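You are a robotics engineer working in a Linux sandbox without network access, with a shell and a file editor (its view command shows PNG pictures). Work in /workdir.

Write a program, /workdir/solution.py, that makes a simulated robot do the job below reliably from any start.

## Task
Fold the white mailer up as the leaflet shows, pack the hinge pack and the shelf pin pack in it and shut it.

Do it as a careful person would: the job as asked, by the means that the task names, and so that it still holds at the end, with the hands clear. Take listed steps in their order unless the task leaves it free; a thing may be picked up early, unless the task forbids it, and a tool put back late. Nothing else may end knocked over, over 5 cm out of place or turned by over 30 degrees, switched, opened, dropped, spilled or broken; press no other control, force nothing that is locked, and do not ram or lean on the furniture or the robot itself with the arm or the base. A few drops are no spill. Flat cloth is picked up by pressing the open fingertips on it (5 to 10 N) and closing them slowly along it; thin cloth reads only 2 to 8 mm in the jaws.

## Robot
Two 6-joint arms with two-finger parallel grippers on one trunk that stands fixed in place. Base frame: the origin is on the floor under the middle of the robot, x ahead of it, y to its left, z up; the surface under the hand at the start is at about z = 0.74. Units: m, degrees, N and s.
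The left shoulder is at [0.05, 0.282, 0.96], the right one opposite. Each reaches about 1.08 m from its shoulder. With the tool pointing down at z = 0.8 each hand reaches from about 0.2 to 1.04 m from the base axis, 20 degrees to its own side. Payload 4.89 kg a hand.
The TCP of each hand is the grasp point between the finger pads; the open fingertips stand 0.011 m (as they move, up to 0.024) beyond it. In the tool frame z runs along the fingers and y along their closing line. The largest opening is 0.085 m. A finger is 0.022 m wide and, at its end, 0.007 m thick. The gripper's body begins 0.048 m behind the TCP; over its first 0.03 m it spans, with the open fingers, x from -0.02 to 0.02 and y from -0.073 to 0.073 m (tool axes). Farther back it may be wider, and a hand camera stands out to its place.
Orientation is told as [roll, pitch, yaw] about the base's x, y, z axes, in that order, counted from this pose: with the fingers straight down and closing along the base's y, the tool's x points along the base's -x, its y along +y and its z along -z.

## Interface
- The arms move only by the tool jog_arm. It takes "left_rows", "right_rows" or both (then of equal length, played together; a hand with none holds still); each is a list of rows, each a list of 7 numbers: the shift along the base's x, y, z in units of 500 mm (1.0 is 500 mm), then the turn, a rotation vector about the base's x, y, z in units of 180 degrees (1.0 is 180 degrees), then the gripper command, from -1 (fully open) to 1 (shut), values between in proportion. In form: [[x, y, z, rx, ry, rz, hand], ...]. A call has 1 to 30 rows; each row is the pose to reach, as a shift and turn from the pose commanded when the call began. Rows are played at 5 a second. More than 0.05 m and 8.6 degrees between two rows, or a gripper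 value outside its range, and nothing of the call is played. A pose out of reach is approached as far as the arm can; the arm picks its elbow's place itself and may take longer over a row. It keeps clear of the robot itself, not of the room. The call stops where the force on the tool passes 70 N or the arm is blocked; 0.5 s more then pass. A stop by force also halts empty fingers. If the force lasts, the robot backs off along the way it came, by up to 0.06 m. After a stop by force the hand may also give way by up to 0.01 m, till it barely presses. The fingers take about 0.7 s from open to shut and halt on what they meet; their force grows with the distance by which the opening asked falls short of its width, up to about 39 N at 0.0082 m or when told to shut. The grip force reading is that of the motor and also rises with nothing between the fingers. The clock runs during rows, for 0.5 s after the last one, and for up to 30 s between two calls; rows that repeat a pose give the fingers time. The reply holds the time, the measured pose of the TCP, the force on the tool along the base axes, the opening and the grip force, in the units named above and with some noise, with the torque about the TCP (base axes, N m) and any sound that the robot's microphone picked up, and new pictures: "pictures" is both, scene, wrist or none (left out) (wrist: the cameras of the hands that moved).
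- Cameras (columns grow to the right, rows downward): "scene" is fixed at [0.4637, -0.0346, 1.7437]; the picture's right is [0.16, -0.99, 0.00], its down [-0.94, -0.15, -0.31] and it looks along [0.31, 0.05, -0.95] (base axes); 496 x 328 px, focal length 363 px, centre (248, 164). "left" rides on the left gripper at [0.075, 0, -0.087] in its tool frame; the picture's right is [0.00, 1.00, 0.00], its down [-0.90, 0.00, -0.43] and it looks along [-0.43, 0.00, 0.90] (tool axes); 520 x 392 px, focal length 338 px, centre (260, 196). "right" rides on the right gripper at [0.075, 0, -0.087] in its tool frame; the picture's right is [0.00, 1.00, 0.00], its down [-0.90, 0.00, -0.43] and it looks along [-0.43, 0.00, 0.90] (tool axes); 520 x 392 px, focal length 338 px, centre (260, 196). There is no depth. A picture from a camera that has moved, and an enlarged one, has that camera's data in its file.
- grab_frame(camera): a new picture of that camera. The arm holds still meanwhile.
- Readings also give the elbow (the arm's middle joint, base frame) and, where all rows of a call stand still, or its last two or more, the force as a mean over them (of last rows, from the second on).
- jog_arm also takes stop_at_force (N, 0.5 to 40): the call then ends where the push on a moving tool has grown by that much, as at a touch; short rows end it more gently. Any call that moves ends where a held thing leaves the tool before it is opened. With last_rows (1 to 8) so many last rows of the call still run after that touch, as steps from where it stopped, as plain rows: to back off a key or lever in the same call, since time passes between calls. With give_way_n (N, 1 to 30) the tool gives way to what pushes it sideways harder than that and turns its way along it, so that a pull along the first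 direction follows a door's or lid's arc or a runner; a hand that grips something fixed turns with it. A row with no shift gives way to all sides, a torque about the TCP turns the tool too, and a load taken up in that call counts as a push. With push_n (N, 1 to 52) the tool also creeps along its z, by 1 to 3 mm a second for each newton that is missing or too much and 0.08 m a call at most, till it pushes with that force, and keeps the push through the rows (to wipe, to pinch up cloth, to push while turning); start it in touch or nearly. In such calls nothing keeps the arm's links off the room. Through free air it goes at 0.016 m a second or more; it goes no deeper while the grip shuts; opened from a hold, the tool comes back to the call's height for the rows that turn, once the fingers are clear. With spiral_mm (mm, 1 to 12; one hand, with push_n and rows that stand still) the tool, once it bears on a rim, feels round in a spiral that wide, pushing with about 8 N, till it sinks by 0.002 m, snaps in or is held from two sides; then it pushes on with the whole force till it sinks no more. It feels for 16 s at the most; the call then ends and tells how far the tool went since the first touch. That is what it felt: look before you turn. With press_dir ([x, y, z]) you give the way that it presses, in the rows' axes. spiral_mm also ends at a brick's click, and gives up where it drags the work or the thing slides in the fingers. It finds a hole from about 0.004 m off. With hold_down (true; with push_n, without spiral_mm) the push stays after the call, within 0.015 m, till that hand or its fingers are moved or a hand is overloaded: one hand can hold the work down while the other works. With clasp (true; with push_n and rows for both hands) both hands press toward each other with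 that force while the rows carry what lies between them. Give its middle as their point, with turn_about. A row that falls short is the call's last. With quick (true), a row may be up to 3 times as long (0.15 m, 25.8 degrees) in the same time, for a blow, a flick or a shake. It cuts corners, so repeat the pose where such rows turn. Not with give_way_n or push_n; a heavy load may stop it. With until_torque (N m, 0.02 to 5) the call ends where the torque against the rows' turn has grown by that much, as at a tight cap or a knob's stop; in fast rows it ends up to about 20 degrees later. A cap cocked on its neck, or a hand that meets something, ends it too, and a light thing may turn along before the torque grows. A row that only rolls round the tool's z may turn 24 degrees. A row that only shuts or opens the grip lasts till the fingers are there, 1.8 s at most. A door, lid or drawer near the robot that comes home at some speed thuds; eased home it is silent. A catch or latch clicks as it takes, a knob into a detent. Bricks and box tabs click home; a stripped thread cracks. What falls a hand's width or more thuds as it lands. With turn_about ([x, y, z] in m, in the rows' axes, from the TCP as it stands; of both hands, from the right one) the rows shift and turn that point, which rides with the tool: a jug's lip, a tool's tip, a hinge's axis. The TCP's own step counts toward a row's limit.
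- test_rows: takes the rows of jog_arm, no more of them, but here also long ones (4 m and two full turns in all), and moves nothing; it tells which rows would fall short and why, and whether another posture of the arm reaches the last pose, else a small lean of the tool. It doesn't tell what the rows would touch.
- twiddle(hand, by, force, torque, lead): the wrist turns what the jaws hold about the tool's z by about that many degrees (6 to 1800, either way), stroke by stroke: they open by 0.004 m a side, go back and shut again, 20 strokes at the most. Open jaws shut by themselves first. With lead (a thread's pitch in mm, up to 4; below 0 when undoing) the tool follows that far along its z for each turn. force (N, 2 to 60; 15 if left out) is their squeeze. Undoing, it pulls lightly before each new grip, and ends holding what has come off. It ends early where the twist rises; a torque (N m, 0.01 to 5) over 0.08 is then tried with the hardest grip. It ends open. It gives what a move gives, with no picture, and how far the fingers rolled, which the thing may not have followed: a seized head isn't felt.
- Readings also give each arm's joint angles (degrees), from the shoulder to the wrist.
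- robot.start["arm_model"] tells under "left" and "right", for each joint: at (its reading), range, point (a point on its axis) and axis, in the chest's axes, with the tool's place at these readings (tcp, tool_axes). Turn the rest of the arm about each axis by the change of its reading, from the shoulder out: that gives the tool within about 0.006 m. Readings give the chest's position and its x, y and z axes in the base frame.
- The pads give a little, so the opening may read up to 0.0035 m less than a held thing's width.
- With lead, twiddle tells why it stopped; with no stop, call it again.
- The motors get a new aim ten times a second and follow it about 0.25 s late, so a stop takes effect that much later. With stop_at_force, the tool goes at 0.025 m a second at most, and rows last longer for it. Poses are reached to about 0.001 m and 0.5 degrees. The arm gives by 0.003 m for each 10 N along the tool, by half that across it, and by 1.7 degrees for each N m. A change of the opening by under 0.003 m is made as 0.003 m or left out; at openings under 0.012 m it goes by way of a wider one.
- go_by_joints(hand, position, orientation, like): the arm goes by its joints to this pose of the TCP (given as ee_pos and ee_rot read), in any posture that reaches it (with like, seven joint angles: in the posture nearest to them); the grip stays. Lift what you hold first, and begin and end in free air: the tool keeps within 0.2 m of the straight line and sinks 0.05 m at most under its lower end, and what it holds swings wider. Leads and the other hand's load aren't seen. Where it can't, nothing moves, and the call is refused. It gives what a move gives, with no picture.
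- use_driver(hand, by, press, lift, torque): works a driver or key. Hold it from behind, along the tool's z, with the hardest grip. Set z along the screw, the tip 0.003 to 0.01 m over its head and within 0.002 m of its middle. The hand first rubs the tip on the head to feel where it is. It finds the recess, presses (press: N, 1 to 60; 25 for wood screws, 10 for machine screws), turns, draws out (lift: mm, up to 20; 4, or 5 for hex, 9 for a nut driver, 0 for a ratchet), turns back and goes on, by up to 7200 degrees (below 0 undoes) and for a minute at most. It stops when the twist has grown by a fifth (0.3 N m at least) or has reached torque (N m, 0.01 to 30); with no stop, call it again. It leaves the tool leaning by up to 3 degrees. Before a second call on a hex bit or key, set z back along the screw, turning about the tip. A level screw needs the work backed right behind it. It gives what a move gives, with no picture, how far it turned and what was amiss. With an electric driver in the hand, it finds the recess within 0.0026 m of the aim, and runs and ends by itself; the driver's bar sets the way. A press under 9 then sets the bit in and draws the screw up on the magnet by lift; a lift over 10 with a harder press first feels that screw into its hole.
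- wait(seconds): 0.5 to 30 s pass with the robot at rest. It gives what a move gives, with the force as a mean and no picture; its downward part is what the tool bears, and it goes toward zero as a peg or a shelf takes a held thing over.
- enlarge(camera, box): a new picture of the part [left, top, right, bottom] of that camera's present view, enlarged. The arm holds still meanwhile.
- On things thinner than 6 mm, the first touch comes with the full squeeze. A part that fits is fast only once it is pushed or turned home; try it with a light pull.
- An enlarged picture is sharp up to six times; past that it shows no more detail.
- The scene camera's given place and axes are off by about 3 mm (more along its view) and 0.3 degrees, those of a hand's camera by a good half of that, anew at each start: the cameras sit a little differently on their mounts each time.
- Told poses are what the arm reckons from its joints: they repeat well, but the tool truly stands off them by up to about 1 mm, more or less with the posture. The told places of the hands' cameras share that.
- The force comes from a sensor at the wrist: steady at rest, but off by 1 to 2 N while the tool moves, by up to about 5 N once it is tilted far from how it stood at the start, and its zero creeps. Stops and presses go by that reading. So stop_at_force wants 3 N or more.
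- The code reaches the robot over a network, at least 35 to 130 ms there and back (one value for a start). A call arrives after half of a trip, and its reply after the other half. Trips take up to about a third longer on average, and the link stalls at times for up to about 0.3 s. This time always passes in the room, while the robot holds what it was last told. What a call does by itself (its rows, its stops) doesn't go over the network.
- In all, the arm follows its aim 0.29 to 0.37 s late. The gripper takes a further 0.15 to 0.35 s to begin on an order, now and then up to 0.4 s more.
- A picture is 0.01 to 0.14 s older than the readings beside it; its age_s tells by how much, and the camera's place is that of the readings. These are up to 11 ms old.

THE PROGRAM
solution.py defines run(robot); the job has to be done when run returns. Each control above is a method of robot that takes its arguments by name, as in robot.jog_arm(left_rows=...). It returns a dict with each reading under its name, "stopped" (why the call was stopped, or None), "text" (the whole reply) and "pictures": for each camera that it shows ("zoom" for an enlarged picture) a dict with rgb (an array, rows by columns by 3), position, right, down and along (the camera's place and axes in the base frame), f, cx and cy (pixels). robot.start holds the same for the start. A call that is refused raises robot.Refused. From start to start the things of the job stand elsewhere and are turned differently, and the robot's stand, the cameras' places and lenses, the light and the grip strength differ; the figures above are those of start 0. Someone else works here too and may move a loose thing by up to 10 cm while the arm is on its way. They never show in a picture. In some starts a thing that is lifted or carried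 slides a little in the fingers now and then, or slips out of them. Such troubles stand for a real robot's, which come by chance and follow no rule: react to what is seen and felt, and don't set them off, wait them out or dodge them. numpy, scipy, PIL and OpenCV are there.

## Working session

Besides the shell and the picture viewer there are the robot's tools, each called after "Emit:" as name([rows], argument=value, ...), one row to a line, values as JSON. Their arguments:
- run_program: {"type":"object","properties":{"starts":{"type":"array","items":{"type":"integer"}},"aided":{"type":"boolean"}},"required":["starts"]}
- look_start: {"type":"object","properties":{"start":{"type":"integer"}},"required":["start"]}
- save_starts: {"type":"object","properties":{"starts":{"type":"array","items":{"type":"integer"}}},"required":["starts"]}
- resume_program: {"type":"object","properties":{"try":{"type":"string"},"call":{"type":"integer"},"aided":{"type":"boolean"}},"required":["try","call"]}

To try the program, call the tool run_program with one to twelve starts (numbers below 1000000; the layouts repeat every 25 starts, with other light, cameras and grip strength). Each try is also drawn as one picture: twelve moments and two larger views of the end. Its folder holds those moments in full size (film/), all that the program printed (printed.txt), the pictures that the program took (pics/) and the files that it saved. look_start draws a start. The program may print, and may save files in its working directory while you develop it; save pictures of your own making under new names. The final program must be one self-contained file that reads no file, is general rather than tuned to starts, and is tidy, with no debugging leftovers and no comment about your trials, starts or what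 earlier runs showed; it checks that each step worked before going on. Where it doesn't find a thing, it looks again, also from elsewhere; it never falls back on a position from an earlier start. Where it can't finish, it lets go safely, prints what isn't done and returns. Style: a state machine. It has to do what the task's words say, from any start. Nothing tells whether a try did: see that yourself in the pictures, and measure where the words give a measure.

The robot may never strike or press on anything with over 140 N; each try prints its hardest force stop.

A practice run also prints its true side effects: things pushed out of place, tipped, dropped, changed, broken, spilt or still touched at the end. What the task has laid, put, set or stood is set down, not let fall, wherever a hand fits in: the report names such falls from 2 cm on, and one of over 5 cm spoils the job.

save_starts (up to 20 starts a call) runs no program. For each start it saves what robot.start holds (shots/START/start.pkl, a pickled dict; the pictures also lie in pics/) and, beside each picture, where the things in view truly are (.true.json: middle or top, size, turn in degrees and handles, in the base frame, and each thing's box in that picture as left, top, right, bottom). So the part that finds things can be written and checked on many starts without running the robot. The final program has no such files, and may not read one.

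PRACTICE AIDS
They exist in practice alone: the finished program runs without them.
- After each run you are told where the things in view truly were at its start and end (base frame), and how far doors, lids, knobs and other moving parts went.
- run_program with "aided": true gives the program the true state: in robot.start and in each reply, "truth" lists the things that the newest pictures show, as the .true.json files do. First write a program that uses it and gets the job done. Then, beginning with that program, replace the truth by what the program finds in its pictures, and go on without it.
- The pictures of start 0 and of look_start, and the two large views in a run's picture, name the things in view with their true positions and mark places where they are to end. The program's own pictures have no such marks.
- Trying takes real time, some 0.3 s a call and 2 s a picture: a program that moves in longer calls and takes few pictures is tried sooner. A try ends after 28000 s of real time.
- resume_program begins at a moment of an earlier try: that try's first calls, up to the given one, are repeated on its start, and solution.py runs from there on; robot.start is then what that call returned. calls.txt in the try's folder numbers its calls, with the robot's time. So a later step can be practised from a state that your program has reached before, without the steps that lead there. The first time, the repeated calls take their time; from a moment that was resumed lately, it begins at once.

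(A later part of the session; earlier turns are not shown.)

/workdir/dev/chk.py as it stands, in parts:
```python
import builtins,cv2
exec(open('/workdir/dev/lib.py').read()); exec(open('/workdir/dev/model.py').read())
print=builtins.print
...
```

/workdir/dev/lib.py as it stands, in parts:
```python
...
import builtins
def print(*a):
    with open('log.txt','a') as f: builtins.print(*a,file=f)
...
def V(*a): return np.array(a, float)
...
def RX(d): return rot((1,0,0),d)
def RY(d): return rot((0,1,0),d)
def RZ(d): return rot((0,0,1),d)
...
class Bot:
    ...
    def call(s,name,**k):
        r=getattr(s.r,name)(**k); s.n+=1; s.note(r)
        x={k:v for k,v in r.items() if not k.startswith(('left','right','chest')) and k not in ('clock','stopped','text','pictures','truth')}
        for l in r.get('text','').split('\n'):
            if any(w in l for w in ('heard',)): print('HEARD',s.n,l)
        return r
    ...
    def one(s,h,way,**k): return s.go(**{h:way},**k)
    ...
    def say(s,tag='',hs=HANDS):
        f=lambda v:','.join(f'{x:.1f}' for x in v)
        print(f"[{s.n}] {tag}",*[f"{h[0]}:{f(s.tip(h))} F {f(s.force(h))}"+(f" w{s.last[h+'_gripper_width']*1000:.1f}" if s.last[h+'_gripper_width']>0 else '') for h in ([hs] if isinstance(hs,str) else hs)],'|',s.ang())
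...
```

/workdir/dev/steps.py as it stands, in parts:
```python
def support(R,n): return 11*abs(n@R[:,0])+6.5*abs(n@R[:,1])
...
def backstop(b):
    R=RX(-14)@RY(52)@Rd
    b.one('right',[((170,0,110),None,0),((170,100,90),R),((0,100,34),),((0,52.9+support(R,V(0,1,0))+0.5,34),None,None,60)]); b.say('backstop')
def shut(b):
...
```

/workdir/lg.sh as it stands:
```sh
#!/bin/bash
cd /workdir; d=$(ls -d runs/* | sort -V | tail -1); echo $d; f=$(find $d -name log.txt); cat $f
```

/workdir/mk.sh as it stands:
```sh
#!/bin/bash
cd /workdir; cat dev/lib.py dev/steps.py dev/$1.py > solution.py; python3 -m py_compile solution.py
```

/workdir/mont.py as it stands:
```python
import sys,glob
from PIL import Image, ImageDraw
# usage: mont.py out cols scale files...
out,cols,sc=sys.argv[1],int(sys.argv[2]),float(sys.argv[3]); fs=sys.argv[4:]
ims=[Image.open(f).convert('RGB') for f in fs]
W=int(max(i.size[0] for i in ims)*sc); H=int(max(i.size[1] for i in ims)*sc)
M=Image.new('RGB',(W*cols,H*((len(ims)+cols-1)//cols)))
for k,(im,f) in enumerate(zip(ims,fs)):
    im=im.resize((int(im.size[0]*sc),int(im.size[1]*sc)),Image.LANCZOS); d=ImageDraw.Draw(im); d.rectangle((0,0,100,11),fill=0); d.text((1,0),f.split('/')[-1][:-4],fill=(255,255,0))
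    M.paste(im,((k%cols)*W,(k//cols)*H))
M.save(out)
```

```bash
cd /workdir; python3 - <<'E'
s=open('dev/steps.py').read()
s=s.replace("""    R=RX(-14)@RY(52)@Rd
    b.one('right',[((170,0,110),None,0),((170,100,90),R),((0,100,34),),((0,52.9+support(R,V(0,1,0))+0.5,34),None,None,60)]); b.say('backstop')""",
"""    R=RZ(28)@RY(55)@RZ(179)@Rd
    b.one('right',[((190,0,110),None,0),((190,60,110),RY(30)@RZ(90)@Rd),((170,110,90),R),((20,100,30),),((20,52.9+support(R,V(0,1,0))+0.5,30),None,None,60)]); b.say('backstop')""")
open('dev/steps.py','w').write(s)
E
./mk.sh e19
```

```text
(no output)
```

Emit:
resume_program(try="runs/036_start5", call=121, aided=true)

```text
start 5: the program ran to its end; ended at 304 s after 1 calls; force stops 0; side effects: none; picture: runs/037_start5/film.png
truly, at the start (base frame, m): white mailer middle [0.695, -0.064, 0.741], turned -121.0 degrees; hinge pack middle [0.735, 0.212, 0.749], turned -102.0 degrees; white mailer inside top [0.699, -0.066, 0.743], turned -121.0 degrees; shelf pin pack middle [0.933, -0.343, 0.749], turned 149.0 degrees; white mailer right lid wing middle [0.774, -0.235, 0.741], turned to 0.0 degrees (shut 90.0, open 0.0); white mailer right back ear middle [0.701, -0.204, 0.741], turned to 0.0 degrees (shut 90.0, open 0.0); white mailer right inner wall middle [0.601, -0.221, 0.741], turned to 0.0 degrees (shut 90.0, open 0.0); white mailer right wall top middle [0.615, -0.197, 0.741], turned to 0.0 degrees (shut 90.0, open 0.0); white mailer left front ear middle [0.69, 0.076, 0.741], turned to -0.0 degrees (shut 90.0, open 0.0); white mailer right outer wall middle [0.631, -0.171, 0.741], turned to -0.0 degrees (shut 90.0, open 0.0); white mailer front wall middle [0.629, -0.024, 0.741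], turned to 0.0 degrees (shut 90.0, open 0.0); white mailer lid middle [0.828, -0.144, 0.741], turned to -0.0 degrees (shut 90.0, open 0.0); white mailer right front ear middle [0.569, -0.125, 0.741], turned to -0.0 degrees (shut 90.0, open 0.0); white mailer left outer wall middle [0.76, 0.043, 0.741], turned to -0.0 degrees (shut 90.0, open 0.0); white mailer back wall middle [0.762, -0.104, 0.741], turned to -0.0 degrees (shut 90.0, open 0.0); white mailer tuck flap middle [0.89, -0.181, 0.741], turned to -0.0 degrees (shut 90.0, open 0.0)
truly, at the end (base frame, m): white mailer middle [0.658, -0.006, 0.741], turned -93.0 degrees; hinge pack middle [0.737, 0.234, 0.749], turned -109.0 degrees; white mailer inside top [0.662, -0.007, 0.743], turned -93.0 degrees; shelf pin pack middle [0.933, -0.343, 0.749], turned 149.0 degrees; white mailer tuck flap middle [0.688, -0.008, 0.905], turned to 62.8 degrees (shut 90.0, open 0.0); white mailer left lid wing middle [0.694, 0.077, 0.845], turned to 95.5 degrees (shut 90.0, open 0.0); white mailer right lid wing middle [0.685, -0.094, 0.845], turned to 92.8 degrees (shut 90.0, open 0.0); white mailer left wall top middle [0.663, 0.089, 0.794], turned to 94.2 degrees (shut 90.0, open 0.0); white mailer lid middle [0.708, -0.009, 0.844], turned to -1.1 degrees (shut 90.0, open 0.0); white mailer right back ear middle [0.681, -0.103, 0.766], turned to 89.4 degrees (shut 90.0, open 0.0); white mailer right wall top middle [0.653, -0.101, 0.794], turned to 92.7 degrees (shut 90.0, open 0.0); white mailer right outer wall middle [0.652, -0.105, 0.768], turned to 89.5 degrees (shut 90.0, open 0.0); white mailer left inner wall middle [0.662, 0.085, 0.768], turned to 85.0 degrees (shut 90.0, open 0.0); white mailer left outer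 wall middle [0.663, 0.092, 0.768], turned to 89.5 degrees (shut 90.0, open 0.0); white mailer right inner wall middle [0.653, -0.098, 0.768], turned to 86.5 degrees (shut 90.0, open 0.0); white mailer front wall middle [0.606, -0.004, 0.768], turned to 90.0 degrees (shut 90.0, open 0.0)
truly, parts that move: white mailer right lid wing turns from 90 (shut) to 0 (open) degrees: 0 at the start, 0 to 95.3 on the way, 92.8 at the end; white mailer right back ear turns from 90 (shut) to 0 (open) degrees: 0 at the start, 0 to 89.4 on the way, 89.4 at the end; white mailer right inner wall turns from 90 (shut) to 0 (open) degrees: 0 at the start, 0 to 86.5 on the way, 86.5 at the end; white mailer right wall top turns from 90 (shut) to 0 (open) degrees: 0 at the start, 0 to 92.7 on the way, 92.7 at the end; white mailer left front ear turns from 90 (shut) to 0 (open) degrees: -0 at the start, -0 to 89.4 on the way, 89.4 at the end; white mailer right outer wall turns from 90 (shut) to 0 (open) degrees: -0 at the start, -0 to 89.5 on the way, 89.5 at the end; white mailer front wall turns from 90 (shut) to 0 (open) degrees: 0 at the start, 0 to 90 on the way, 90 at the end; white mailer lid turns from 90 (shut) to 0 (open) degrees: -0 at the start, -29.1 to -0 on the way, -1.1 at the end
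```

```bash
cd /workdir; ./lg.sh
```

```text
runs/037_start5
[658.  -6. 740.]
SHORT 1 28  hort by 0.002 m and 4.0 degrees)
right joints allow a turn about the tool's z of: [350.0, 0.0]
chest position: [0.0001, -0.0001, 0.9599]
chest axes: [[1.0, 0.0, 0.0], [0.0, 1.0, 0.0], [0.0, 0.0, 1.0]]
[1]  l:-58.2,-19.0,174.8 F -1.3,-0.2,-1.1 w30.0 r:176.0,92.3,97.8 F -0.5,2.0,-0.7 | fw=90 lfe=89 liw=85 llw=96 low=90 lwt=94 lid=-1 rbe=89 riw=86 rlw=93 row=90 rwt=93 tf=63 @0,0,1 y-93
```

```bash
cd /workdir; sed -i 's/RY(30)@RZ(90)@Rd),((170,110,90),R)/RY(30)@RZ(-90)@Rd),((170,110,90),R)/' dev/steps.py; ./mk.sh e19
```

```text
(no output)
```

Emit:
resume_program(try="runs/036_start5", call=121, aided=true)

```text
start 5: the program ran to its end; ended at 340 s after 18 calls; force stops 0; side effects: none; picture: runs/038_start5/film.png
truly, at the start (base frame, m): white mailer middle [0.695, -0.064, 0.741], turned -121.0 degrees; hinge pack middle [0.735, 0.212, 0.749], turned -102.0 degrees; white mailer inside top [0.699, -0.066, 0.743], turned -121.0 degrees; shelf pin pack middle [0.933, -0.343, 0.749], turned 149.0 degrees; white mailer right lid wing middle [0.774, -0.235, 0.741], turned to 0.0 degrees (shut 90.0, open 0.0); white mailer right back ear middle [0.701, -0.204, 0.741], turned to 0.0 degrees (shut 90.0, open 0.0); white mailer right inner wall middle [0.601, -0.221, 0.741], turned to 0.0 degrees (shut 90.0, open 0.0); white mailer right wall top middle [0.615, -0.197, 0.741], turned to 0.0 degrees (shut 90.0, open 0.0); white mailer left front ear middle [0.69, 0.076, 0.741], turned to -0.0 degrees (shut 90.0, open 0.0); white mailer right outer wall middle [0.631, -0.171, 0.741], turned to -0.0 degrees (shut 90.0, open 0.0); white mailer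 front wall middle [0.629, -0.024, 0.741], turned to 0.0 degrees (shut 90.0, open 0.0); white mailer lid middle [0.828, -0.144, 0.741], turned to -0.0 degrees (shut 90.0, open 0.0); white mailer right front ear middle [0.569, -0.125, 0.741], turned to -0.0 degrees (shut 90.0, open 0.0); white mailer left outer wall middle [0.76, 0.043, 0.741], turned to -0.0 degrees (shut 90.0, open 0.0); white mailer back wall middle [0.762, -0.104, 0.741], turned to -0.0 degrees (shut 90.0, open 0.0); white mailer tuck flap middle [0.89, -0.181, 0.741], turned to -0.0 degrees (shut 90.0, open 0.0)
truly, at the end (base frame, m): white mailer middle [0.652, -0.007, 0.741], turned -93.0 degrees; hinge pack middle [0.737, 0.234, 0.749], turned -109.0 degrees; shelf pin pack middle [0.933, -0.343, 0.749], turned 149.0 degrees; white mailer back wall middle [0.703, -0.01, 0.768], turned to 91.2 degrees (shut 90.0, open 0.0); white mailer lid middle [0.653, -0.007, 0.792], turned to 91.4 degrees (shut 90.0, open 0.0); white mailer front wall middle [0.6, -0.004, 0.768], turned to 89.2 degrees (shut 90.0, open 0.0); white mailer tuck flap middle [0.603, -0.004, 0.767], turned to 88.1 degrees (shut 90.0, open 0.0); white mailer right inner wall middle [0.647, -0.099, 0.768], turned to 86.5 degrees (shut 90.0, open 0.0); white mailer right wall top middle [0.647, -0.102, 0.794], turned to 92.7 degrees (shut 90.0, open 0.0); white mailer right outer wall middle [0.646, -0.106, 0.768], turned to 89.5 degrees (shut 90.0, open 0.0); white mailer left wall top middle [0.658, 0.088, 0.794], turned to 94.2 degrees (shut 90.0, open 0.0); white mailer left lid wing middle [0.658, 0.078, 0.773], turned to 95.4 degrees (shut 90.0, open 0.0); white mailer right front ear middle [0.617, -0.101, 0.767], turned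 to 89.4 degrees (shut 90.0, open 0.0); white mailer left inner wall middle [0.658, 0.084, 0.768], turned to 85.0 degrees (shut 90.0, open 0.0); white mailer left outer wall middle [0.658, 0.091, 0.768], turned to 89.5 degrees (shut 90.0, open 0.0); mailer leaflet middle [1.119, -0.064, 0.873], turned -94.0 degrees
truly, parts that move: white mailer right lid wing turns from 90 (shut) to 0 (open) degrees: 0 at the start, 0 to 92.8 on the way, 92.8 at the end; white mailer right back ear turns from 90 (shut) to 0 (open) degrees: 0 at the start, 0 to 0 on the way, 0 at the end; white mailer right inner wall turns from 90 (shut) to 0 (open) degrees: 0 at the start, 0 to 86.5 on the way, 86.5 at the end; white mailer right wall top turns from 90 (shut) to 0 (open) degrees: 0 at the start, 0 to 92.7 on the way, 92.7 at the end; white mailer left front ear turns from 90 (shut) to 0 (open) degrees: -0 at the start, -0 to 89.4 on the way, 89.4 at the end; white mailer right outer wall turns from 90 (shut) to 0 (open) degrees: -0 at the start, -0 to 89.5 on the way, 89.5 at the end; white mailer front wall turns from 90 (shut) to 0 (open) degrees: 0 at the start, 0 to 90 on the way, 89.2 at the end; white mailer lid turns from 90 (shut) to 0 (open) degrees: -0 at the start, -1.1 to 91.4 on the way, 91.4 at the end
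```

```bash
cd /workdir; ./lg.sh | sed -E 's/ (l|r)(fe|be|iw|ow|wt)=[-0-9]+//g'
```

```text
runs/038_start5
[658.  -6. 740.]
[2] backstop l:-58.0,-18.9,174.7 F -1.7,-0.8,-1.3 w30.0 r:19.9,65.2,30.7 F -1.2,3.8,-0.3 | bw=91 fw=90 llw=96 lid=-1 rlw=93 tf=63 @0,0,1 y-93
[3] above l:-0.5,61.4,181.2 F -0.3,-0.3,-0.1 w26.6 | bw=91 fw=90 llw=96 lid=-1 rlw=93 tf=63 @0,0,1 y-93
[4] (20, 75) l:-0.3,3.1,147.2 F -0.9,1.7,1.6 w32.9 r:19.8,65.0,30.5 F -0.8,3.5,-0.8 | bw=92 fw=90 llw=96 lid=16 rlw=93 tf=80 @1,-2,2 y-93 tilt 1
[5] (50, 76) l:0.2,-27.6,104.4 F 0.3,-0.9,4.9 w46.6 r:19.8,65.0,30.6 F -1.3,3.5,-1.0 | bw=92 fw=90 llw=96 lid=43 rlw=93 tf=85 @1,-6,1 y-93
[6] (50, 92, 29, 8) [  0.  -23.6  99.2] 41 l:-0.7,-24.4,100.1 F 0.0,-0.4,2.9 w41.4 r:19.8,65.0,30.6 F -1.0,4.0,-0.7 | bw=91 fw=90 llw=96 lid=46 rlw=93 tf=94 @0,-2,1 y-93
(left the tool) 7
[8] (50, 111, 28, 16) [  0.  -19.1  97. ] 34 l:0.3,-19.7,97.8 F -2.1,-2.8,3.4 w34.4 r:19.9,65.2,30.8 F -1.0,5.3,0.0 | bw=91 fw=90 llw=95 lid=48 rlw=93 tf=104 @1,2,1 y-93
[9] (58, 111, 27, 22) [  0.  -24.1  87.1] 34 l:0.2,-24.9,88.3 F -0.2,-0.7,2.9 w34.8 r:19.9,65.3,30.7 F -0.8,5.2,-0.2 | bw=91 fw=90 llw=95 lid=56 rlw=93 tf=103 @1,3,1 y-93
(left the tool) 10
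[11] (64, 110, 25, 25) [  0.  -27.4  80.1] 33 l:0.1,-27.6,80.8 F -0.6,-0.4,0.8 w32.9 r:19.9,65.4,30.8 F -1.1,4.0,-0.4 | bw=91 fw=90 llw=95 lid=62 rlw=93 tf=104 @1,3,1 y-93
[12] (71, 105, 23, 25) [  0.  -30.2  71.1] 35 l:0.2,-30.3,73.3 F -1.1,-0.7,3.8 w36.3 r:19.9,65.4,30.8 F -0.7,4.0,-0.7 | bw=91 fw=89 llw=95 lid=67 rlw=93 tf=103 @1,2,1 y-93
[13] in l:0.0,-40.0,78.1 F -0.5,0.4,1.9 w40.3 r:19.9,65.3,30.8 F -1.0,3.8,-0.7 | bw=91 fw=89 llw=95 lid=70 rlw=93 tf=102 @1,-2,1 y-93
[14] 80 l:0.0,-46.4,70.4 F -0.6,1.7,1.7 w40.3 r:19.9,65.3,30.7 F -0.9,3.6,-1.2 | bw=91 fw=89 llw=95 lid=76 rlw=93 tf=100 @1,-6,1 y-93
[15] 86 l:0.4,-48.0,61.5 F -0.2,-0.5,3.2 w40.3 r:19.9,65.3,30.8 F -0.8,3.7,-0.7 | bw=91 fw=89 llw=95 lid=84 rlw=93 tf=95 @1,-6,1 y-93
[16] 90 l:0.2,-48.2,56.4 F -0.9,-0.6,2.5 w40.3 r:19.9,65.3,30.8 F -1.0,3.6,-0.8 | bw=91 fw=89 llw=95 lid=88 rlw=93 tf=91 @1,-6,1 y-93
[17] 93 l:0.3,-48.3,52.6 F -1.1,-0.7,3.8 w40.3 r:19.9,65.3,30.8 F -1.0,3.5,-0.9 | bw=91 fw=89 llw=95 lid=91 rlw=93 tf=88 @1,-6,1 y-93
[18] lifted l:0.2,-48.2,76.4 F -0.0,0.6,-0.3 w40.3 r:19.9,65.3,30.7 F -0.6,3.6,-0.8 | bw=91 fw=89 llw=95 lid=91 tf=88 @1,-6,1 y-93
```

View /workdir/runs/038_start5/film.png

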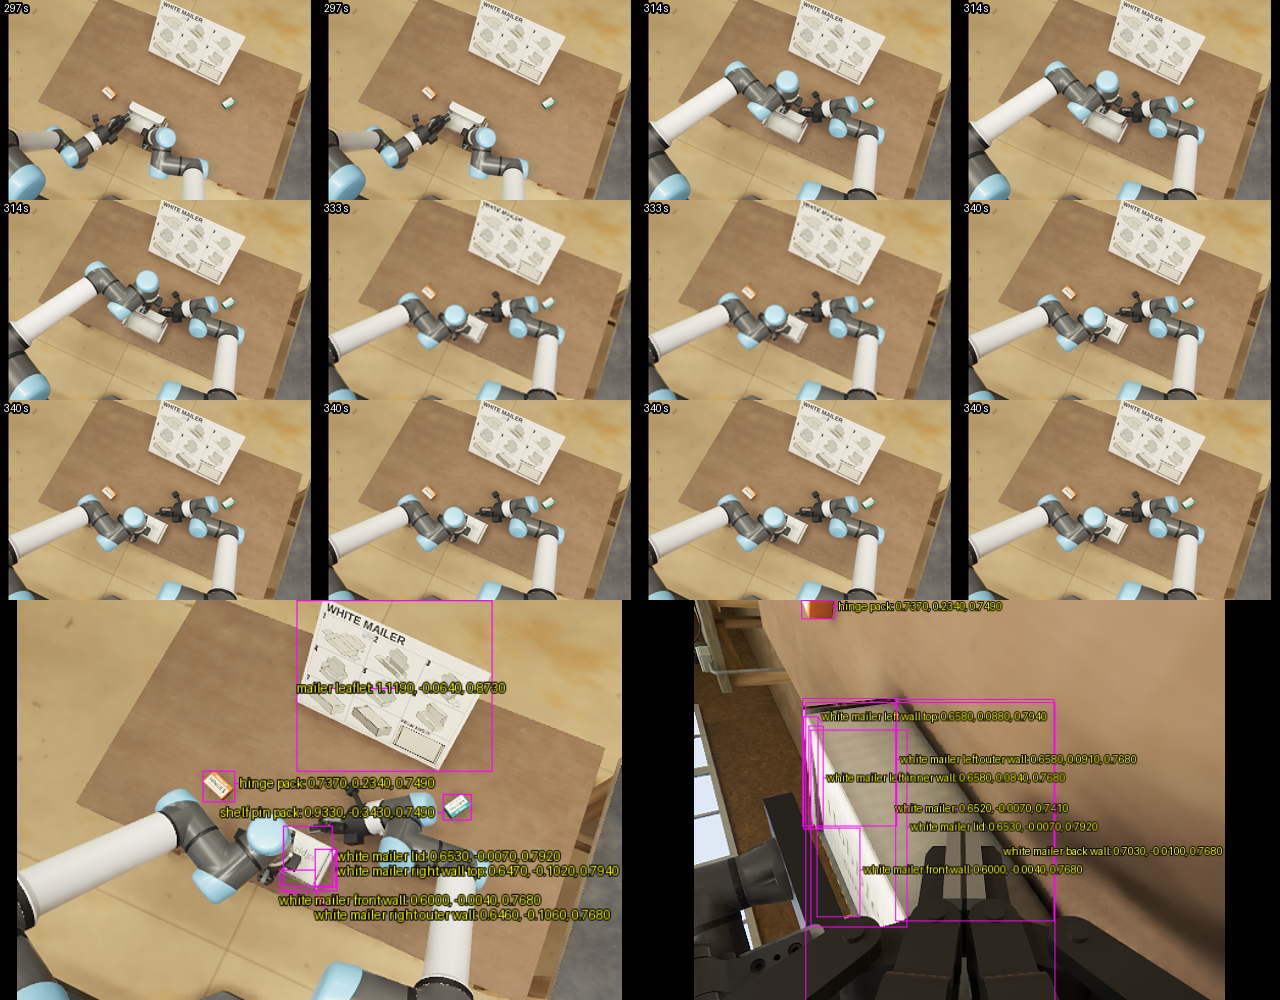

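```bash
cd /workdir; cat tab.py | head -30; python3 tab.py | cut -c1-200 | head -40; ls runs/035_start5/pics runs/034_start5/pics | head -40
```

```text
import json,pickle
for i in range(28):
    th={}
    for c in ('scene','left','right'):
        for t in json.load(open(f'shots/{i}/pics/000_{c}.true.json'))['things']: th[t['name']]=t
    s=pickle.load(open(f'shots/{i}/start.pkl','rb'))
    m=th['white mailer']
    print(i,m['centre'],m['size'],m['yaw'],th.get('white mailer inside',{}).get('size'),'|',*[(th[k]['centre'],th[k]['size'],th[k]['yaw']) if k in th else None for k in('hinge pack','shelf pin pack')],s['chest position'],s['left_ee_pos'],s['right_ee_pos'])
names=set()
for i in range(28):
    for c in ('scene','left','right'):
        for t in json.load(open(f'shots/{i}/pics/000_{c}.true.json'))['things']: names.add(t['name'])
print(sorted(names))
0 [0.789, 0.016, 0.741] [0.196, 0.103, 0.003] -127.0 [0.152, 0.076] | ([0.84, 0.315, 0.749], [0.07, 0.04, 0.018], 48.0) ([0.735, -0.278, 0.749], [0.06, 0.036, 0.018], -173.0) [0.0001, 0.0001, 0.9601] 
1 [0.667, 0.011, 0.741] [0.196, 0.103, 0.003] -76.0 [0.152, 0.076] | ([0.775, 0.277, 0.749], [0.07, 0.04, 0.018], -5.0) ([0.895, -0.24, 0.749], [0.06, 0.036, 0.018], 44.0) [0.0, -0.0001, 0.96] [0.5877
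2 [0.772, -0.094, 0.741] [0.196, 0.103, 0.003] -150.0 [0.152, 0.076] | ([0.934, 0.307, 0.749], [0.07, 0.04, 0.018], -57.0) ([0.672, -0.311, 0.749], [0.06, 0.036, 0.018], 5.0) [-0.0001, -0.0001, 0.9601
3 [0.777, 0.101, 0.741] [0.196, 0.103, 0.003] -136.0 [0.152, 0.076] | ([0.626, 0.276, 0.749], [0.07, 0.04, 0.018], -171.0) ([0.728, -0.237, 0.749], [0.06, 0.036, 0.018], -144.0) [0.0, 0.0002, 0.96] [0
4 [0.732, -0.009, 0.741] [0.196, 0.103, 0.003] 148.0 [0.152, 0.076] | ([0.765, 0.38, 0.749], [0.07, 0.04, 0.018], 3.0) ([0.971, -0.128, 0.749], [0.06, 0.036, 0.018], 83.0) [0.0001, 0.0001, 0.96] [0.63
5 [0.695, -0.064, 0.741] [0.196, 0.103, 0.003] -121.0 [0.152, 0.076] | ([0.735, 0.212, 0.749], [0.07, 0.04, 0.018], -102.0) ([0.933, -0.343, 0.749], [0.06, 0.036, 0.018], 149.0) [0.0001, -0.0001, 0.95
6 [0.799, 0.161, 0.741] [0.196, 0.103, 0.003] -156.0 [0.152, 0.076] | ([0.676, 0.368, 0.749], [0.07, 0.04, 0.018], -108.0) ([0.802, -0.16, 0.749], [0.06, 0.036, 0.018], -2.0) [-0.0, 0.0, 0.9599] [0.67
7 [0.591, 0.133, 0.741] [0.196, 0.103, 0.003] -89.0 [0.152, 0.076] | ([0.771, 0.345, 0.749], [0.07, 0.04, 0.018], 156.0) ([0.861, -0.042, 0.749], [0.06, 0.036, 0.018], 48.0) [-0.0, 0.0001, 0.9601] [0.
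8 [0.732, -0.091, 0.741] [0.196, 0.103, 0.003] -68.0 [0.152, 0.076] | ([0.882, 0.115, 0.749], [0.07, 0.04, 0.018], -54.0) ([0.764, -0.37, 0.749], [0.06, 0.036, 0.018], 83.0) [-0.0001, 0.0001, 0.9601] 
9 [0.766, 0.036, 0.741] [0.196, 0.103, 0.003] 79.0 [0.152, 0.076] | ([0.827, 0.521, 0.749], [0.07, 0.04, 0.018], -104.0) ([0.986, -0.082, 0.749], [0.06, 0.036, 0.018], -33.0) [0.0, -0.0001, 0.96] [0.3
10 [0.719, 0.004, 0.741] [0.196, 0.103, 0.003] 155.0 [0.152, 0.076] | ([0.785, 0.171, 0.749], [0.07, 0.04, 0.018], 74.0) ([0.896, -0.317, 0.749], [0.06, 0.036, 0.018], -169.0) [0.0002, -0.0, 0.9599] [
11 [0.734, -0.09, 0.741] [0.196, 0.103, 0.003] 118.0 [0.152, 0.076] | ([0.693, 0.183, 0.749], [0.07, 0.04, 0.018], -161.0) ([0.791, -0.346, 0.749], [0.06, 0.036, 0.018], -9.0) [-0.0, -0.0, 0.96] [0.53
12 [0.885, -0.054, 0.741] [0.196, 0.103, 0.003] 96.0 [0.152, 0.076] | ([0.834, 0.224, 0.749], [0.07, 0.04, 0.018], 30.0) ([0.883, -0.341, 0.749], [0.06, 0.036, 0.018], -64.0) [0.0, 0.0002, 0.9601] [0.
13 [0.737, 0.029, 0.741] [0.196, 0.103, 0.003] -81.0 [0.152, 0.076] | ([0.849, 0.255, 0.749], [0.07, 0.04, 0.018], 135.0) ([0.965, -0.186, 0.749], [0.06, 0.036, 0.018], 160.0) [-0.0, 0.0001, 0.96] [0.
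14 [0.871, 0.059, 0.741] [0.196, 0.103, 0.003] 116.0 [0.152, 0.076] | ([0.863, 0.273, 0.749], [0.07, 0.04, 0.018], 118.0) ([0.832, -0.308, 0.749], [0.06, 0.036, 0.018], 62.0) [0.0, -0.0002, 0.9601] [0
15 [0.747, 0.05, 0.741] [0.196, 0.103, 0.003] -68.0 [0.152, 0.076] | ([0.897, 0.259, 0.749], [0.07, 0.04, 0.018], 141.0) ([0.906, -0.256, 0.749], [0.06, 0.036, 0.018], 106.0) [0.0, -0.0001, 0.9602] [0
16 [0.727, -0.057, 0.741] [0.196, 0.103, 0.003] -160.0 [0.152, 0.076] | ([0.839, 0.129, 0.749], [0.07, 0.04, 0.018], -156.0) ([0.87, -0.458, 0.749], [0.06, 0.036, 0.018], -18.0) [0.0002, 0.0001, 0.959
17 [0.797, 0.054, 0.741] [0.196, 0.103, 0.003] -101.0 [0.152, 0.076] | ([0.812, 0.342, 0.749], [0.07, 0.04, 0.018], 94.0) ([0.936, -0.173, 0.749], [0.06, 0.036, 0.018], -116.0) [0.0002, -0.0001, 0.96]
18 [0.702, -0.038, 0.741] [0.196, 0.103, 0.003] -103.0 [0.152, 0.076] | ([0.733, 0.225, 0.749], [0.07, 0.04, 0.018], 97.0) ([0.804, -0.248, 0.749], [0.06, 0.036, 0.018], 54.0) [0.0, -0.0001, 0.96] [0.
19 [0.868, -0.136, 0.741] [0.196, 0.103, 0.003] 87.0 [0.152, 0.076] | ([0.927, 0.249, 0.749], [0.07, 0.04, 0.018], -49.0) ([0.972, -0.445, 0.749], [0.06, 0.036, 0.018], 142.0) [0.0, 0.0001, 0.96] [0.4
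20 [0.761, 0.031, 0.741] [0.196, 0.103, 0.003] -66.0 [0.152, 0.076] | ([0.664, 0.257, 0.749], [0.07, 0.04, 0.018], 173.0) ([0.754, -0.288, 0.749], [0.06, 0.036, 0.018], -93.0) [0.0, -0.0002, 0.9598] [
21 [0.736, 0.048, 0.741] [0.196, 0.103, 0.003] 134.0 [0.152, 0.076] | ([0.749, 0.268, 0.749], [0.07, 0.04, 0.018], -119.0) ([0.658, -0.264, 0.749], [0.06, 0.036, 0.018], 22.0) [0.0, 0.0001, 0.9599] [0
22 [0.695, 0.056, 0.741] [0.196, 0.103, 0.003] -125.0 [0.152, 0.076] | ([0.874, 0.194, 0.749], [0.07, 0.04, 0.018], -83.0) ([0.823, -0.275, 0.749], [0.06, 0.036, 0.018], -94.0) [0.0, -0.0001, 0.9601] 
23 [0.776, 0.095, 0.741] [0.196, 0.103, 0.003] 30.0 [0.152, 0.076] | ([0.676, 0.38, 0.749], [0.07, 0.04, 0.018], 6.0) ([0.766, -0.103, 0.749], [0.06, 0.036, 0.018], -104.0) [-0.0002, 0.0001, 0.9599] [
24 [0.68, 0.054, 0.741] [0.196, 0.103, 0.003] 164.0 [0.152, 0.076] | ([0.68, 0.289, 0.749], [0.07, 0.04, 0.018], 98.0) ([0.642, -0.316, 0.749], [0.06, 0.036, 0.018], 135.0) [-0.0001, 0.0001, 0.96] [0.
25 [0.789, 0.016, 0.741] [0.196, 0.103, 0.003] -127.0 [0.152, 0.076] | ([0.84, 0.315, 0.749], [0.07, 0.04, 0.018], 48.0) ([0.735, -0.278, 0.749], [0.06, 0.036, 0.018], -173.0) [-0.0, -0.0001, 0.9601] 
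26 [0.667, 0.011, 0.741] [0.196, 0.103, 0.003] -76.0 [0.152, 0.076] | ([0.775, 0.277, 0.749], [0.07, 0.04, 0.018], -5.0) ([0.895, -0.24, 0.749], [0.06, 0.036, 0.018], 44.0) [-0.0, 0.0001, 0.96] [0.588
27 [0.772, -0.094, 0.741] [0.196, 0.103, 0.003] -150.0 [0.152, 0.076] | ([0.934, 0.307, 0.749], [0.07, 0.04, 0.018], -57.0) ([0.672, -0.311, 0.749], [0.06, 0.036, 0.018], 5.0) [-0.0002, 0.0001, 0.9599
['hinge pack', 'shelf pin pack', 'white mailer', 'white mailer back wall', 'white mailer front wall', 'white mailer inside', 'white mailer left back ear', 'white mailer left front ear', 'white mailer 
runs/034_start5/pics:
097_right.json
097_right.png
114_left.json
114_left.png
123_left.json
123_left.png
123_scene.json
123_scene.png

runs/035_start5/pics:
125_left.json
125_left.png
125_scene.json
125_scene.png
132_right.json
132_right.png
143_left.json
143_left.png
153_left.json
153_left.png
161_left.json
161_left.png
161_scene.json
161_scene.png
163_left.json
163_left.png
163_scene.json
163_scene.png
```

```bash
cd /workdir; python3 mont.py pics/m.png 5 0.62 $(for i in $(seq 0 24); do echo shots/$i/pics/000_scene.png; done); cat shots/0/pics/000_scene.json; python3 -c "
import json
for t in json.load(open('shots/0/pics/000_scene.true.json'))['things']:
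    if 'leaflet' in t['name'] or 'lid'==t['name'][-3:]: print(t)"
```

```text
{"position": [0.4637, -0.0346, 1.7437], "right": [0.1566, -0.9877, 0.0], "down": [-0.9376, -0.1487, -0.3143], "along": [0.3105, 0.0492, -0.9493], "f": 363.4, "cx": 248.0, "cy": 164.0, "age_s": 0.04}
```

View /workdir/pics/m.png

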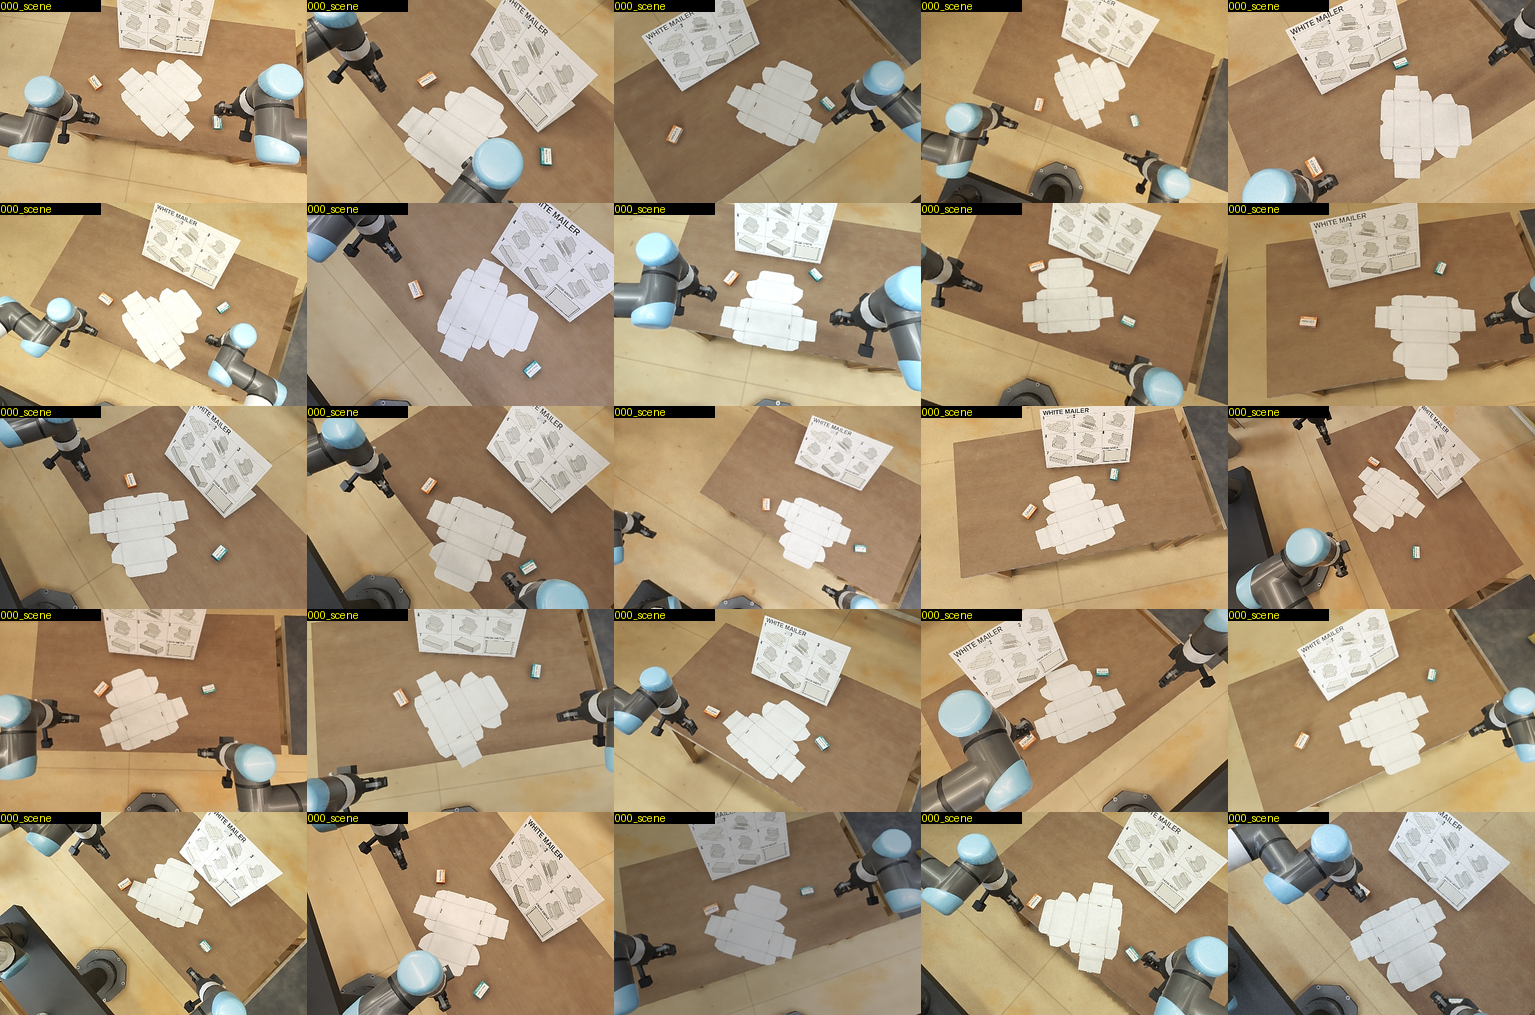

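```bash
cd /workdir; python3 mont.py pics/m.png 3 1.0 runs/034_start5/pics/{097_right,114_left}.png runs/035_start5/pics/{125_left,132_right,143_left,161_left}.png
```

```text
(no output)
```

View /workdir/pics/m.png

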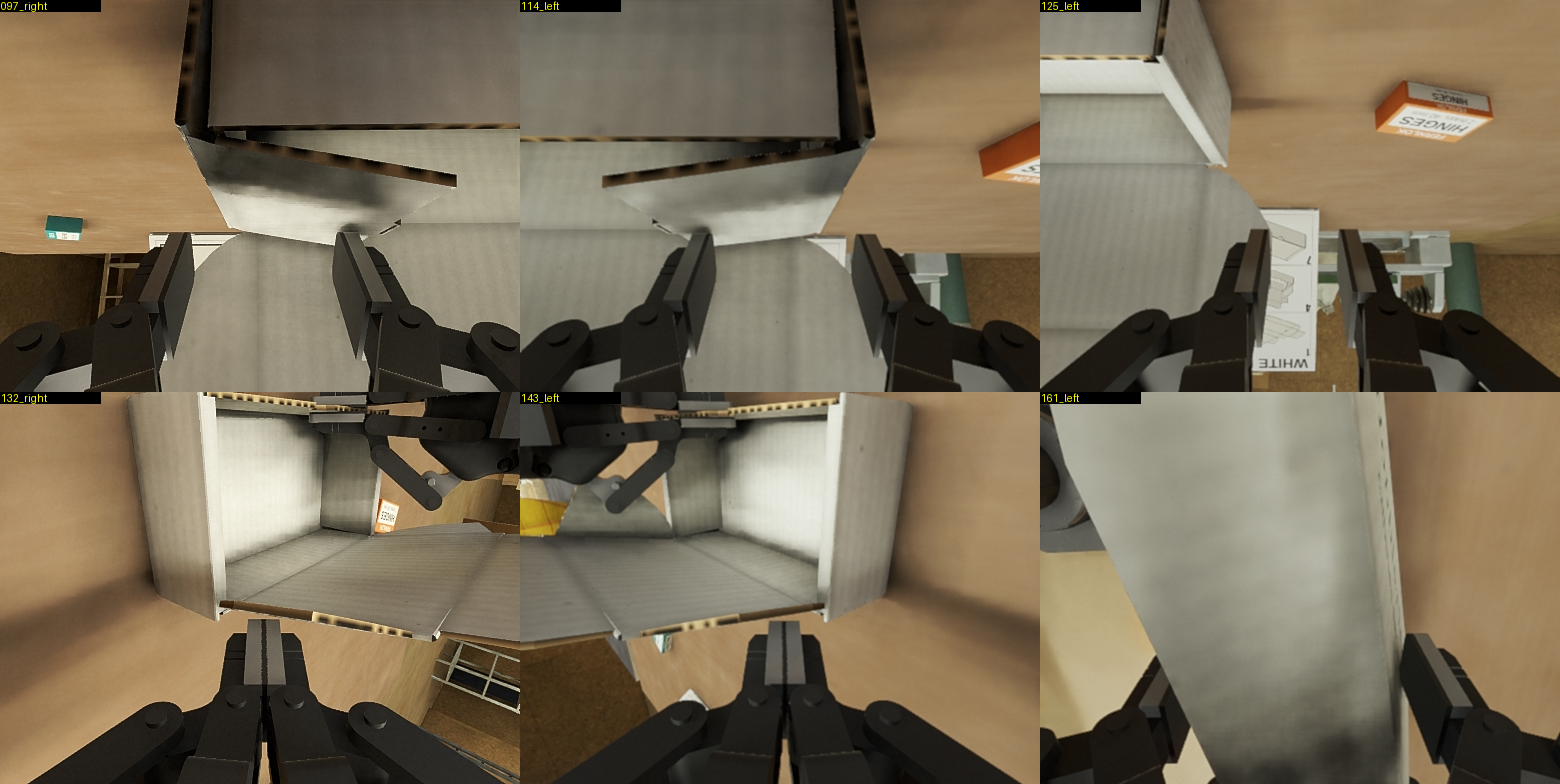

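Emit:
save_starts(starts=[28,29,30,31,32,33,34,35,36,37,38,39,40,41,42,43,44,45,46,47])

```text
shots/28: start.pkl, pics/000_scene.true.json, pics/000_right.true.json, pics/000_left.true.json
shots/29: start.pkl, pics/000_scene.true.json, pics/000_right.true.json, pics/000_left.true.json
shots/30: start.pkl, pics/000_scene.true.json, pics/000_right.true.json, pics/000_left.true.json
shots/31: start.pkl, pics/000_scene.true.json, pics/000_right.true.json, pics/000_left.true.json
shots/32: start.pkl, pics/000_scene.true.json, pics/000_right.true.json, pics/000_left.true.json
shots/33: start.pkl, pics/000_scene.true.json, pics/000_right.true.json, pics/000_left.true.json
shots/34: start.pkl, pics/000_scene.true.json, pics/000_right.true.json, pics/000_left.true.json
shots/35: start.pkl, pics/000_scene.true.json, pics/000_right.true.json, pics/000_left.true.json
shots/36: start.pkl, pics/000_scene.true.json, pics/000_right.true.json, pics/000_left.true.json
shots/37: start.pkl, pics/000_scene.true.json, pics/000_right.true.json, pics/000_left.true.json
shots/38: start.pkl, pics/000_scene.true.json, pics/000_right.true.json, pics/000_left.true.json
shots/39: start.pkl, pics/000_scene.true.json, pics/000_right.true.json, pics/000_left.true.json
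shots/40: start.pkl, pics/000_scene.true.json, pics/000_right.true.json, pics/000_left.true.json
shots/41: start.pkl, pics/000_scene.true.json, pics/000_right.true.json, pics/000_left.true.json
shots/42: start.pkl, pics/000_scene.true.json, pics/000_right.true.json, pics/000_left.true.json
shots/43: start.pkl, pics/000_scene.true.json, pics/000_right.true.json, pics/000_left.true.json
shots/44: start.pkl, pics/000_scene.true.json, pics/000_right.true.json, pics/000_left.true.json
shots/45: start.pkl, pics/000_scene.true.json, pics/000_right.true.json, pics/000_left.true.json
shots/46: start.pkl, pics/000_scene.true.json, pics/000_right.true.json, pics/000_left.true.json
shots/47: start.pkl, pics/000_scene.true.json, pics/000_right.true.json, pics/000_left.true.json
```

Emit:
save_starts(starts=[48,49,50,51,52,53,54,55,56,57,58,59,60,61,62,63,64,65,66,67])

```text
shots/48: start.pkl, pics/000_scene.true.json, pics/000_right.true.json, pics/000_left.true.json
shots/49: start.pkl, pics/000_scene.true.json, pics/000_right.true.json, pics/000_left.true.json
shots/50: start.pkl, pics/000_scene.true.json, pics/000_right.true.json, pics/000_left.true.json
shots/51: start.pkl, pics/000_scene.true.json, pics/000_right.true.json, pics/000_left.true.json
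shots/52: start.pkl, pics/000_scene.true.json, pics/000_right.true.json, pics/000_left.true.json
shots/53: start.pkl, pics/000_scene.true.json, pics/000_right.true.json, pics/000_left.true.json
shots/54: start.pkl, pics/000_scene.true.json, pics/000_right.true.json, pics/000_left.true.json
shots/55: start.pkl, pics/000_scene.true.json, pics/000_right.true.json, pics/000_left.true.json
shots/56: start.pkl, pics/000_scene.true.json, pics/000_right.true.json, pics/000_left.true.json
shots/57: start.pkl, pics/000_scene.true.json, pics/000_right.true.json, pics/000_left.true.json
shots/58: start.pkl, pics/000_scene.true.json, pics/000_right.true.json, pics/000_left.true.json
shots/59: start.pkl, pics/000_scene.true.json, pics/000_right.true.json, pics/000_left.true.json
shots/60: start.pkl, pics/000_scene.true.json, pics/000_right.true.json, pics/000_left.true.json
shots/61: start.pkl, pics/000_scene.true.json, pics/000_right.true.json, pics/000_left.true.json
shots/62: start.pkl, pics/000_scene.true.json, pics/000_right.true.json, pics/000_left.true.json
shots/63: start.pkl, pics/000_scene.true.json, pics/000_right.true.json, pics/000_left.true.json
shots/64: start.pkl, pics/000_scene.true.json, pics/000_right.true.json, pics/000_left.true.json
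shots/65: start.pkl, pics/000_scene.true.json, pics/000_right.true.json, pics/000_left.true.json
shots/66: start.pkl, pics/000_scene.true.json, pics/000_right.true.json, pics/000_left.true.json
shots/67: start.pkl, pics/000_scene.true.json, pics/000_right.true.json, pics/000_left.true.json
```

```bash
cd /workdir; cat > /tmp/st.py <<'E'
import json,pickle,numpy as np,cv2
exec(open('dev/lib.py').read().replace('def print','def _p'))
def load(i):
    th={}
    for c in ('scene','left','right'):
        for t in json.load(open(f'shots/{i}/pics/000_{c}.true.json'))['things']: th[t['name']]=t
    return pickle.load(open(f'shots/{i}/start.pkl','rb')),th
def proj(p,P):
    d=P-V(*p['position'])*1000; z=d@V(*p['along']); return np.stack([p['cx']+p['f']*(d@V(*p['right']))/z-.5,p['cy']+p['f']*(d@V(*p['down']))/z-.5],-1)
tiles=[]
for i in range(0,68):
    s,th=load(i); p=s['pictures']['scene']
    if 'mailer leaflet' in th and i<25: print(i,th['mailer leaflet']['centre'],th['mailer leaflet']['size'],th['mailer leaflet']['yaw'])
    for k in ('hinge pack','shelf pin pack'):
        if k not in th: tiles.append(np.zeros((96,96,3),np.uint8)); continue
        c=proj(p,V(*th[k]['centre'])*1000)
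        t=cv2.getRectSubPix(np.ascontiguousarray(p['rgb']),(48,48),tuple(map(float,c)))
        tiles.append(cv2.resize(t,(96,96),interpolation=cv2.INTER_NEAREST))
tiles+= [tiles[0]*0]*(-len(tiles)%16)
cv2.imwrite('pics/m.png',np.vstack([np.hstack(tiles[i:i+16]) for i in range(0,len(tiles),16)])[...,::-1])
print(s['pictures']['scene']['rgb'].dtype, s.keys())
E
python3 /tmp/st.py
```

```text
uint8 dict_keys(['stopped', 'text', 'clock', 'left_ee_pos', 'left_ee_rot', 'left_contact_force', 'left_torque', 'left_gripper_width', 'left_finger_force', 'left_joint angles', 'left_elbow', 'right_ee_pos', 'right_ee_rot', 'right_contact_force', 'right_torque', 'right_gripper_width', 'right_finger_force', 'right_joint angles', 'right_elbow', 'chest position', 'chest axes', 'pictures', 'arm_model'])
```

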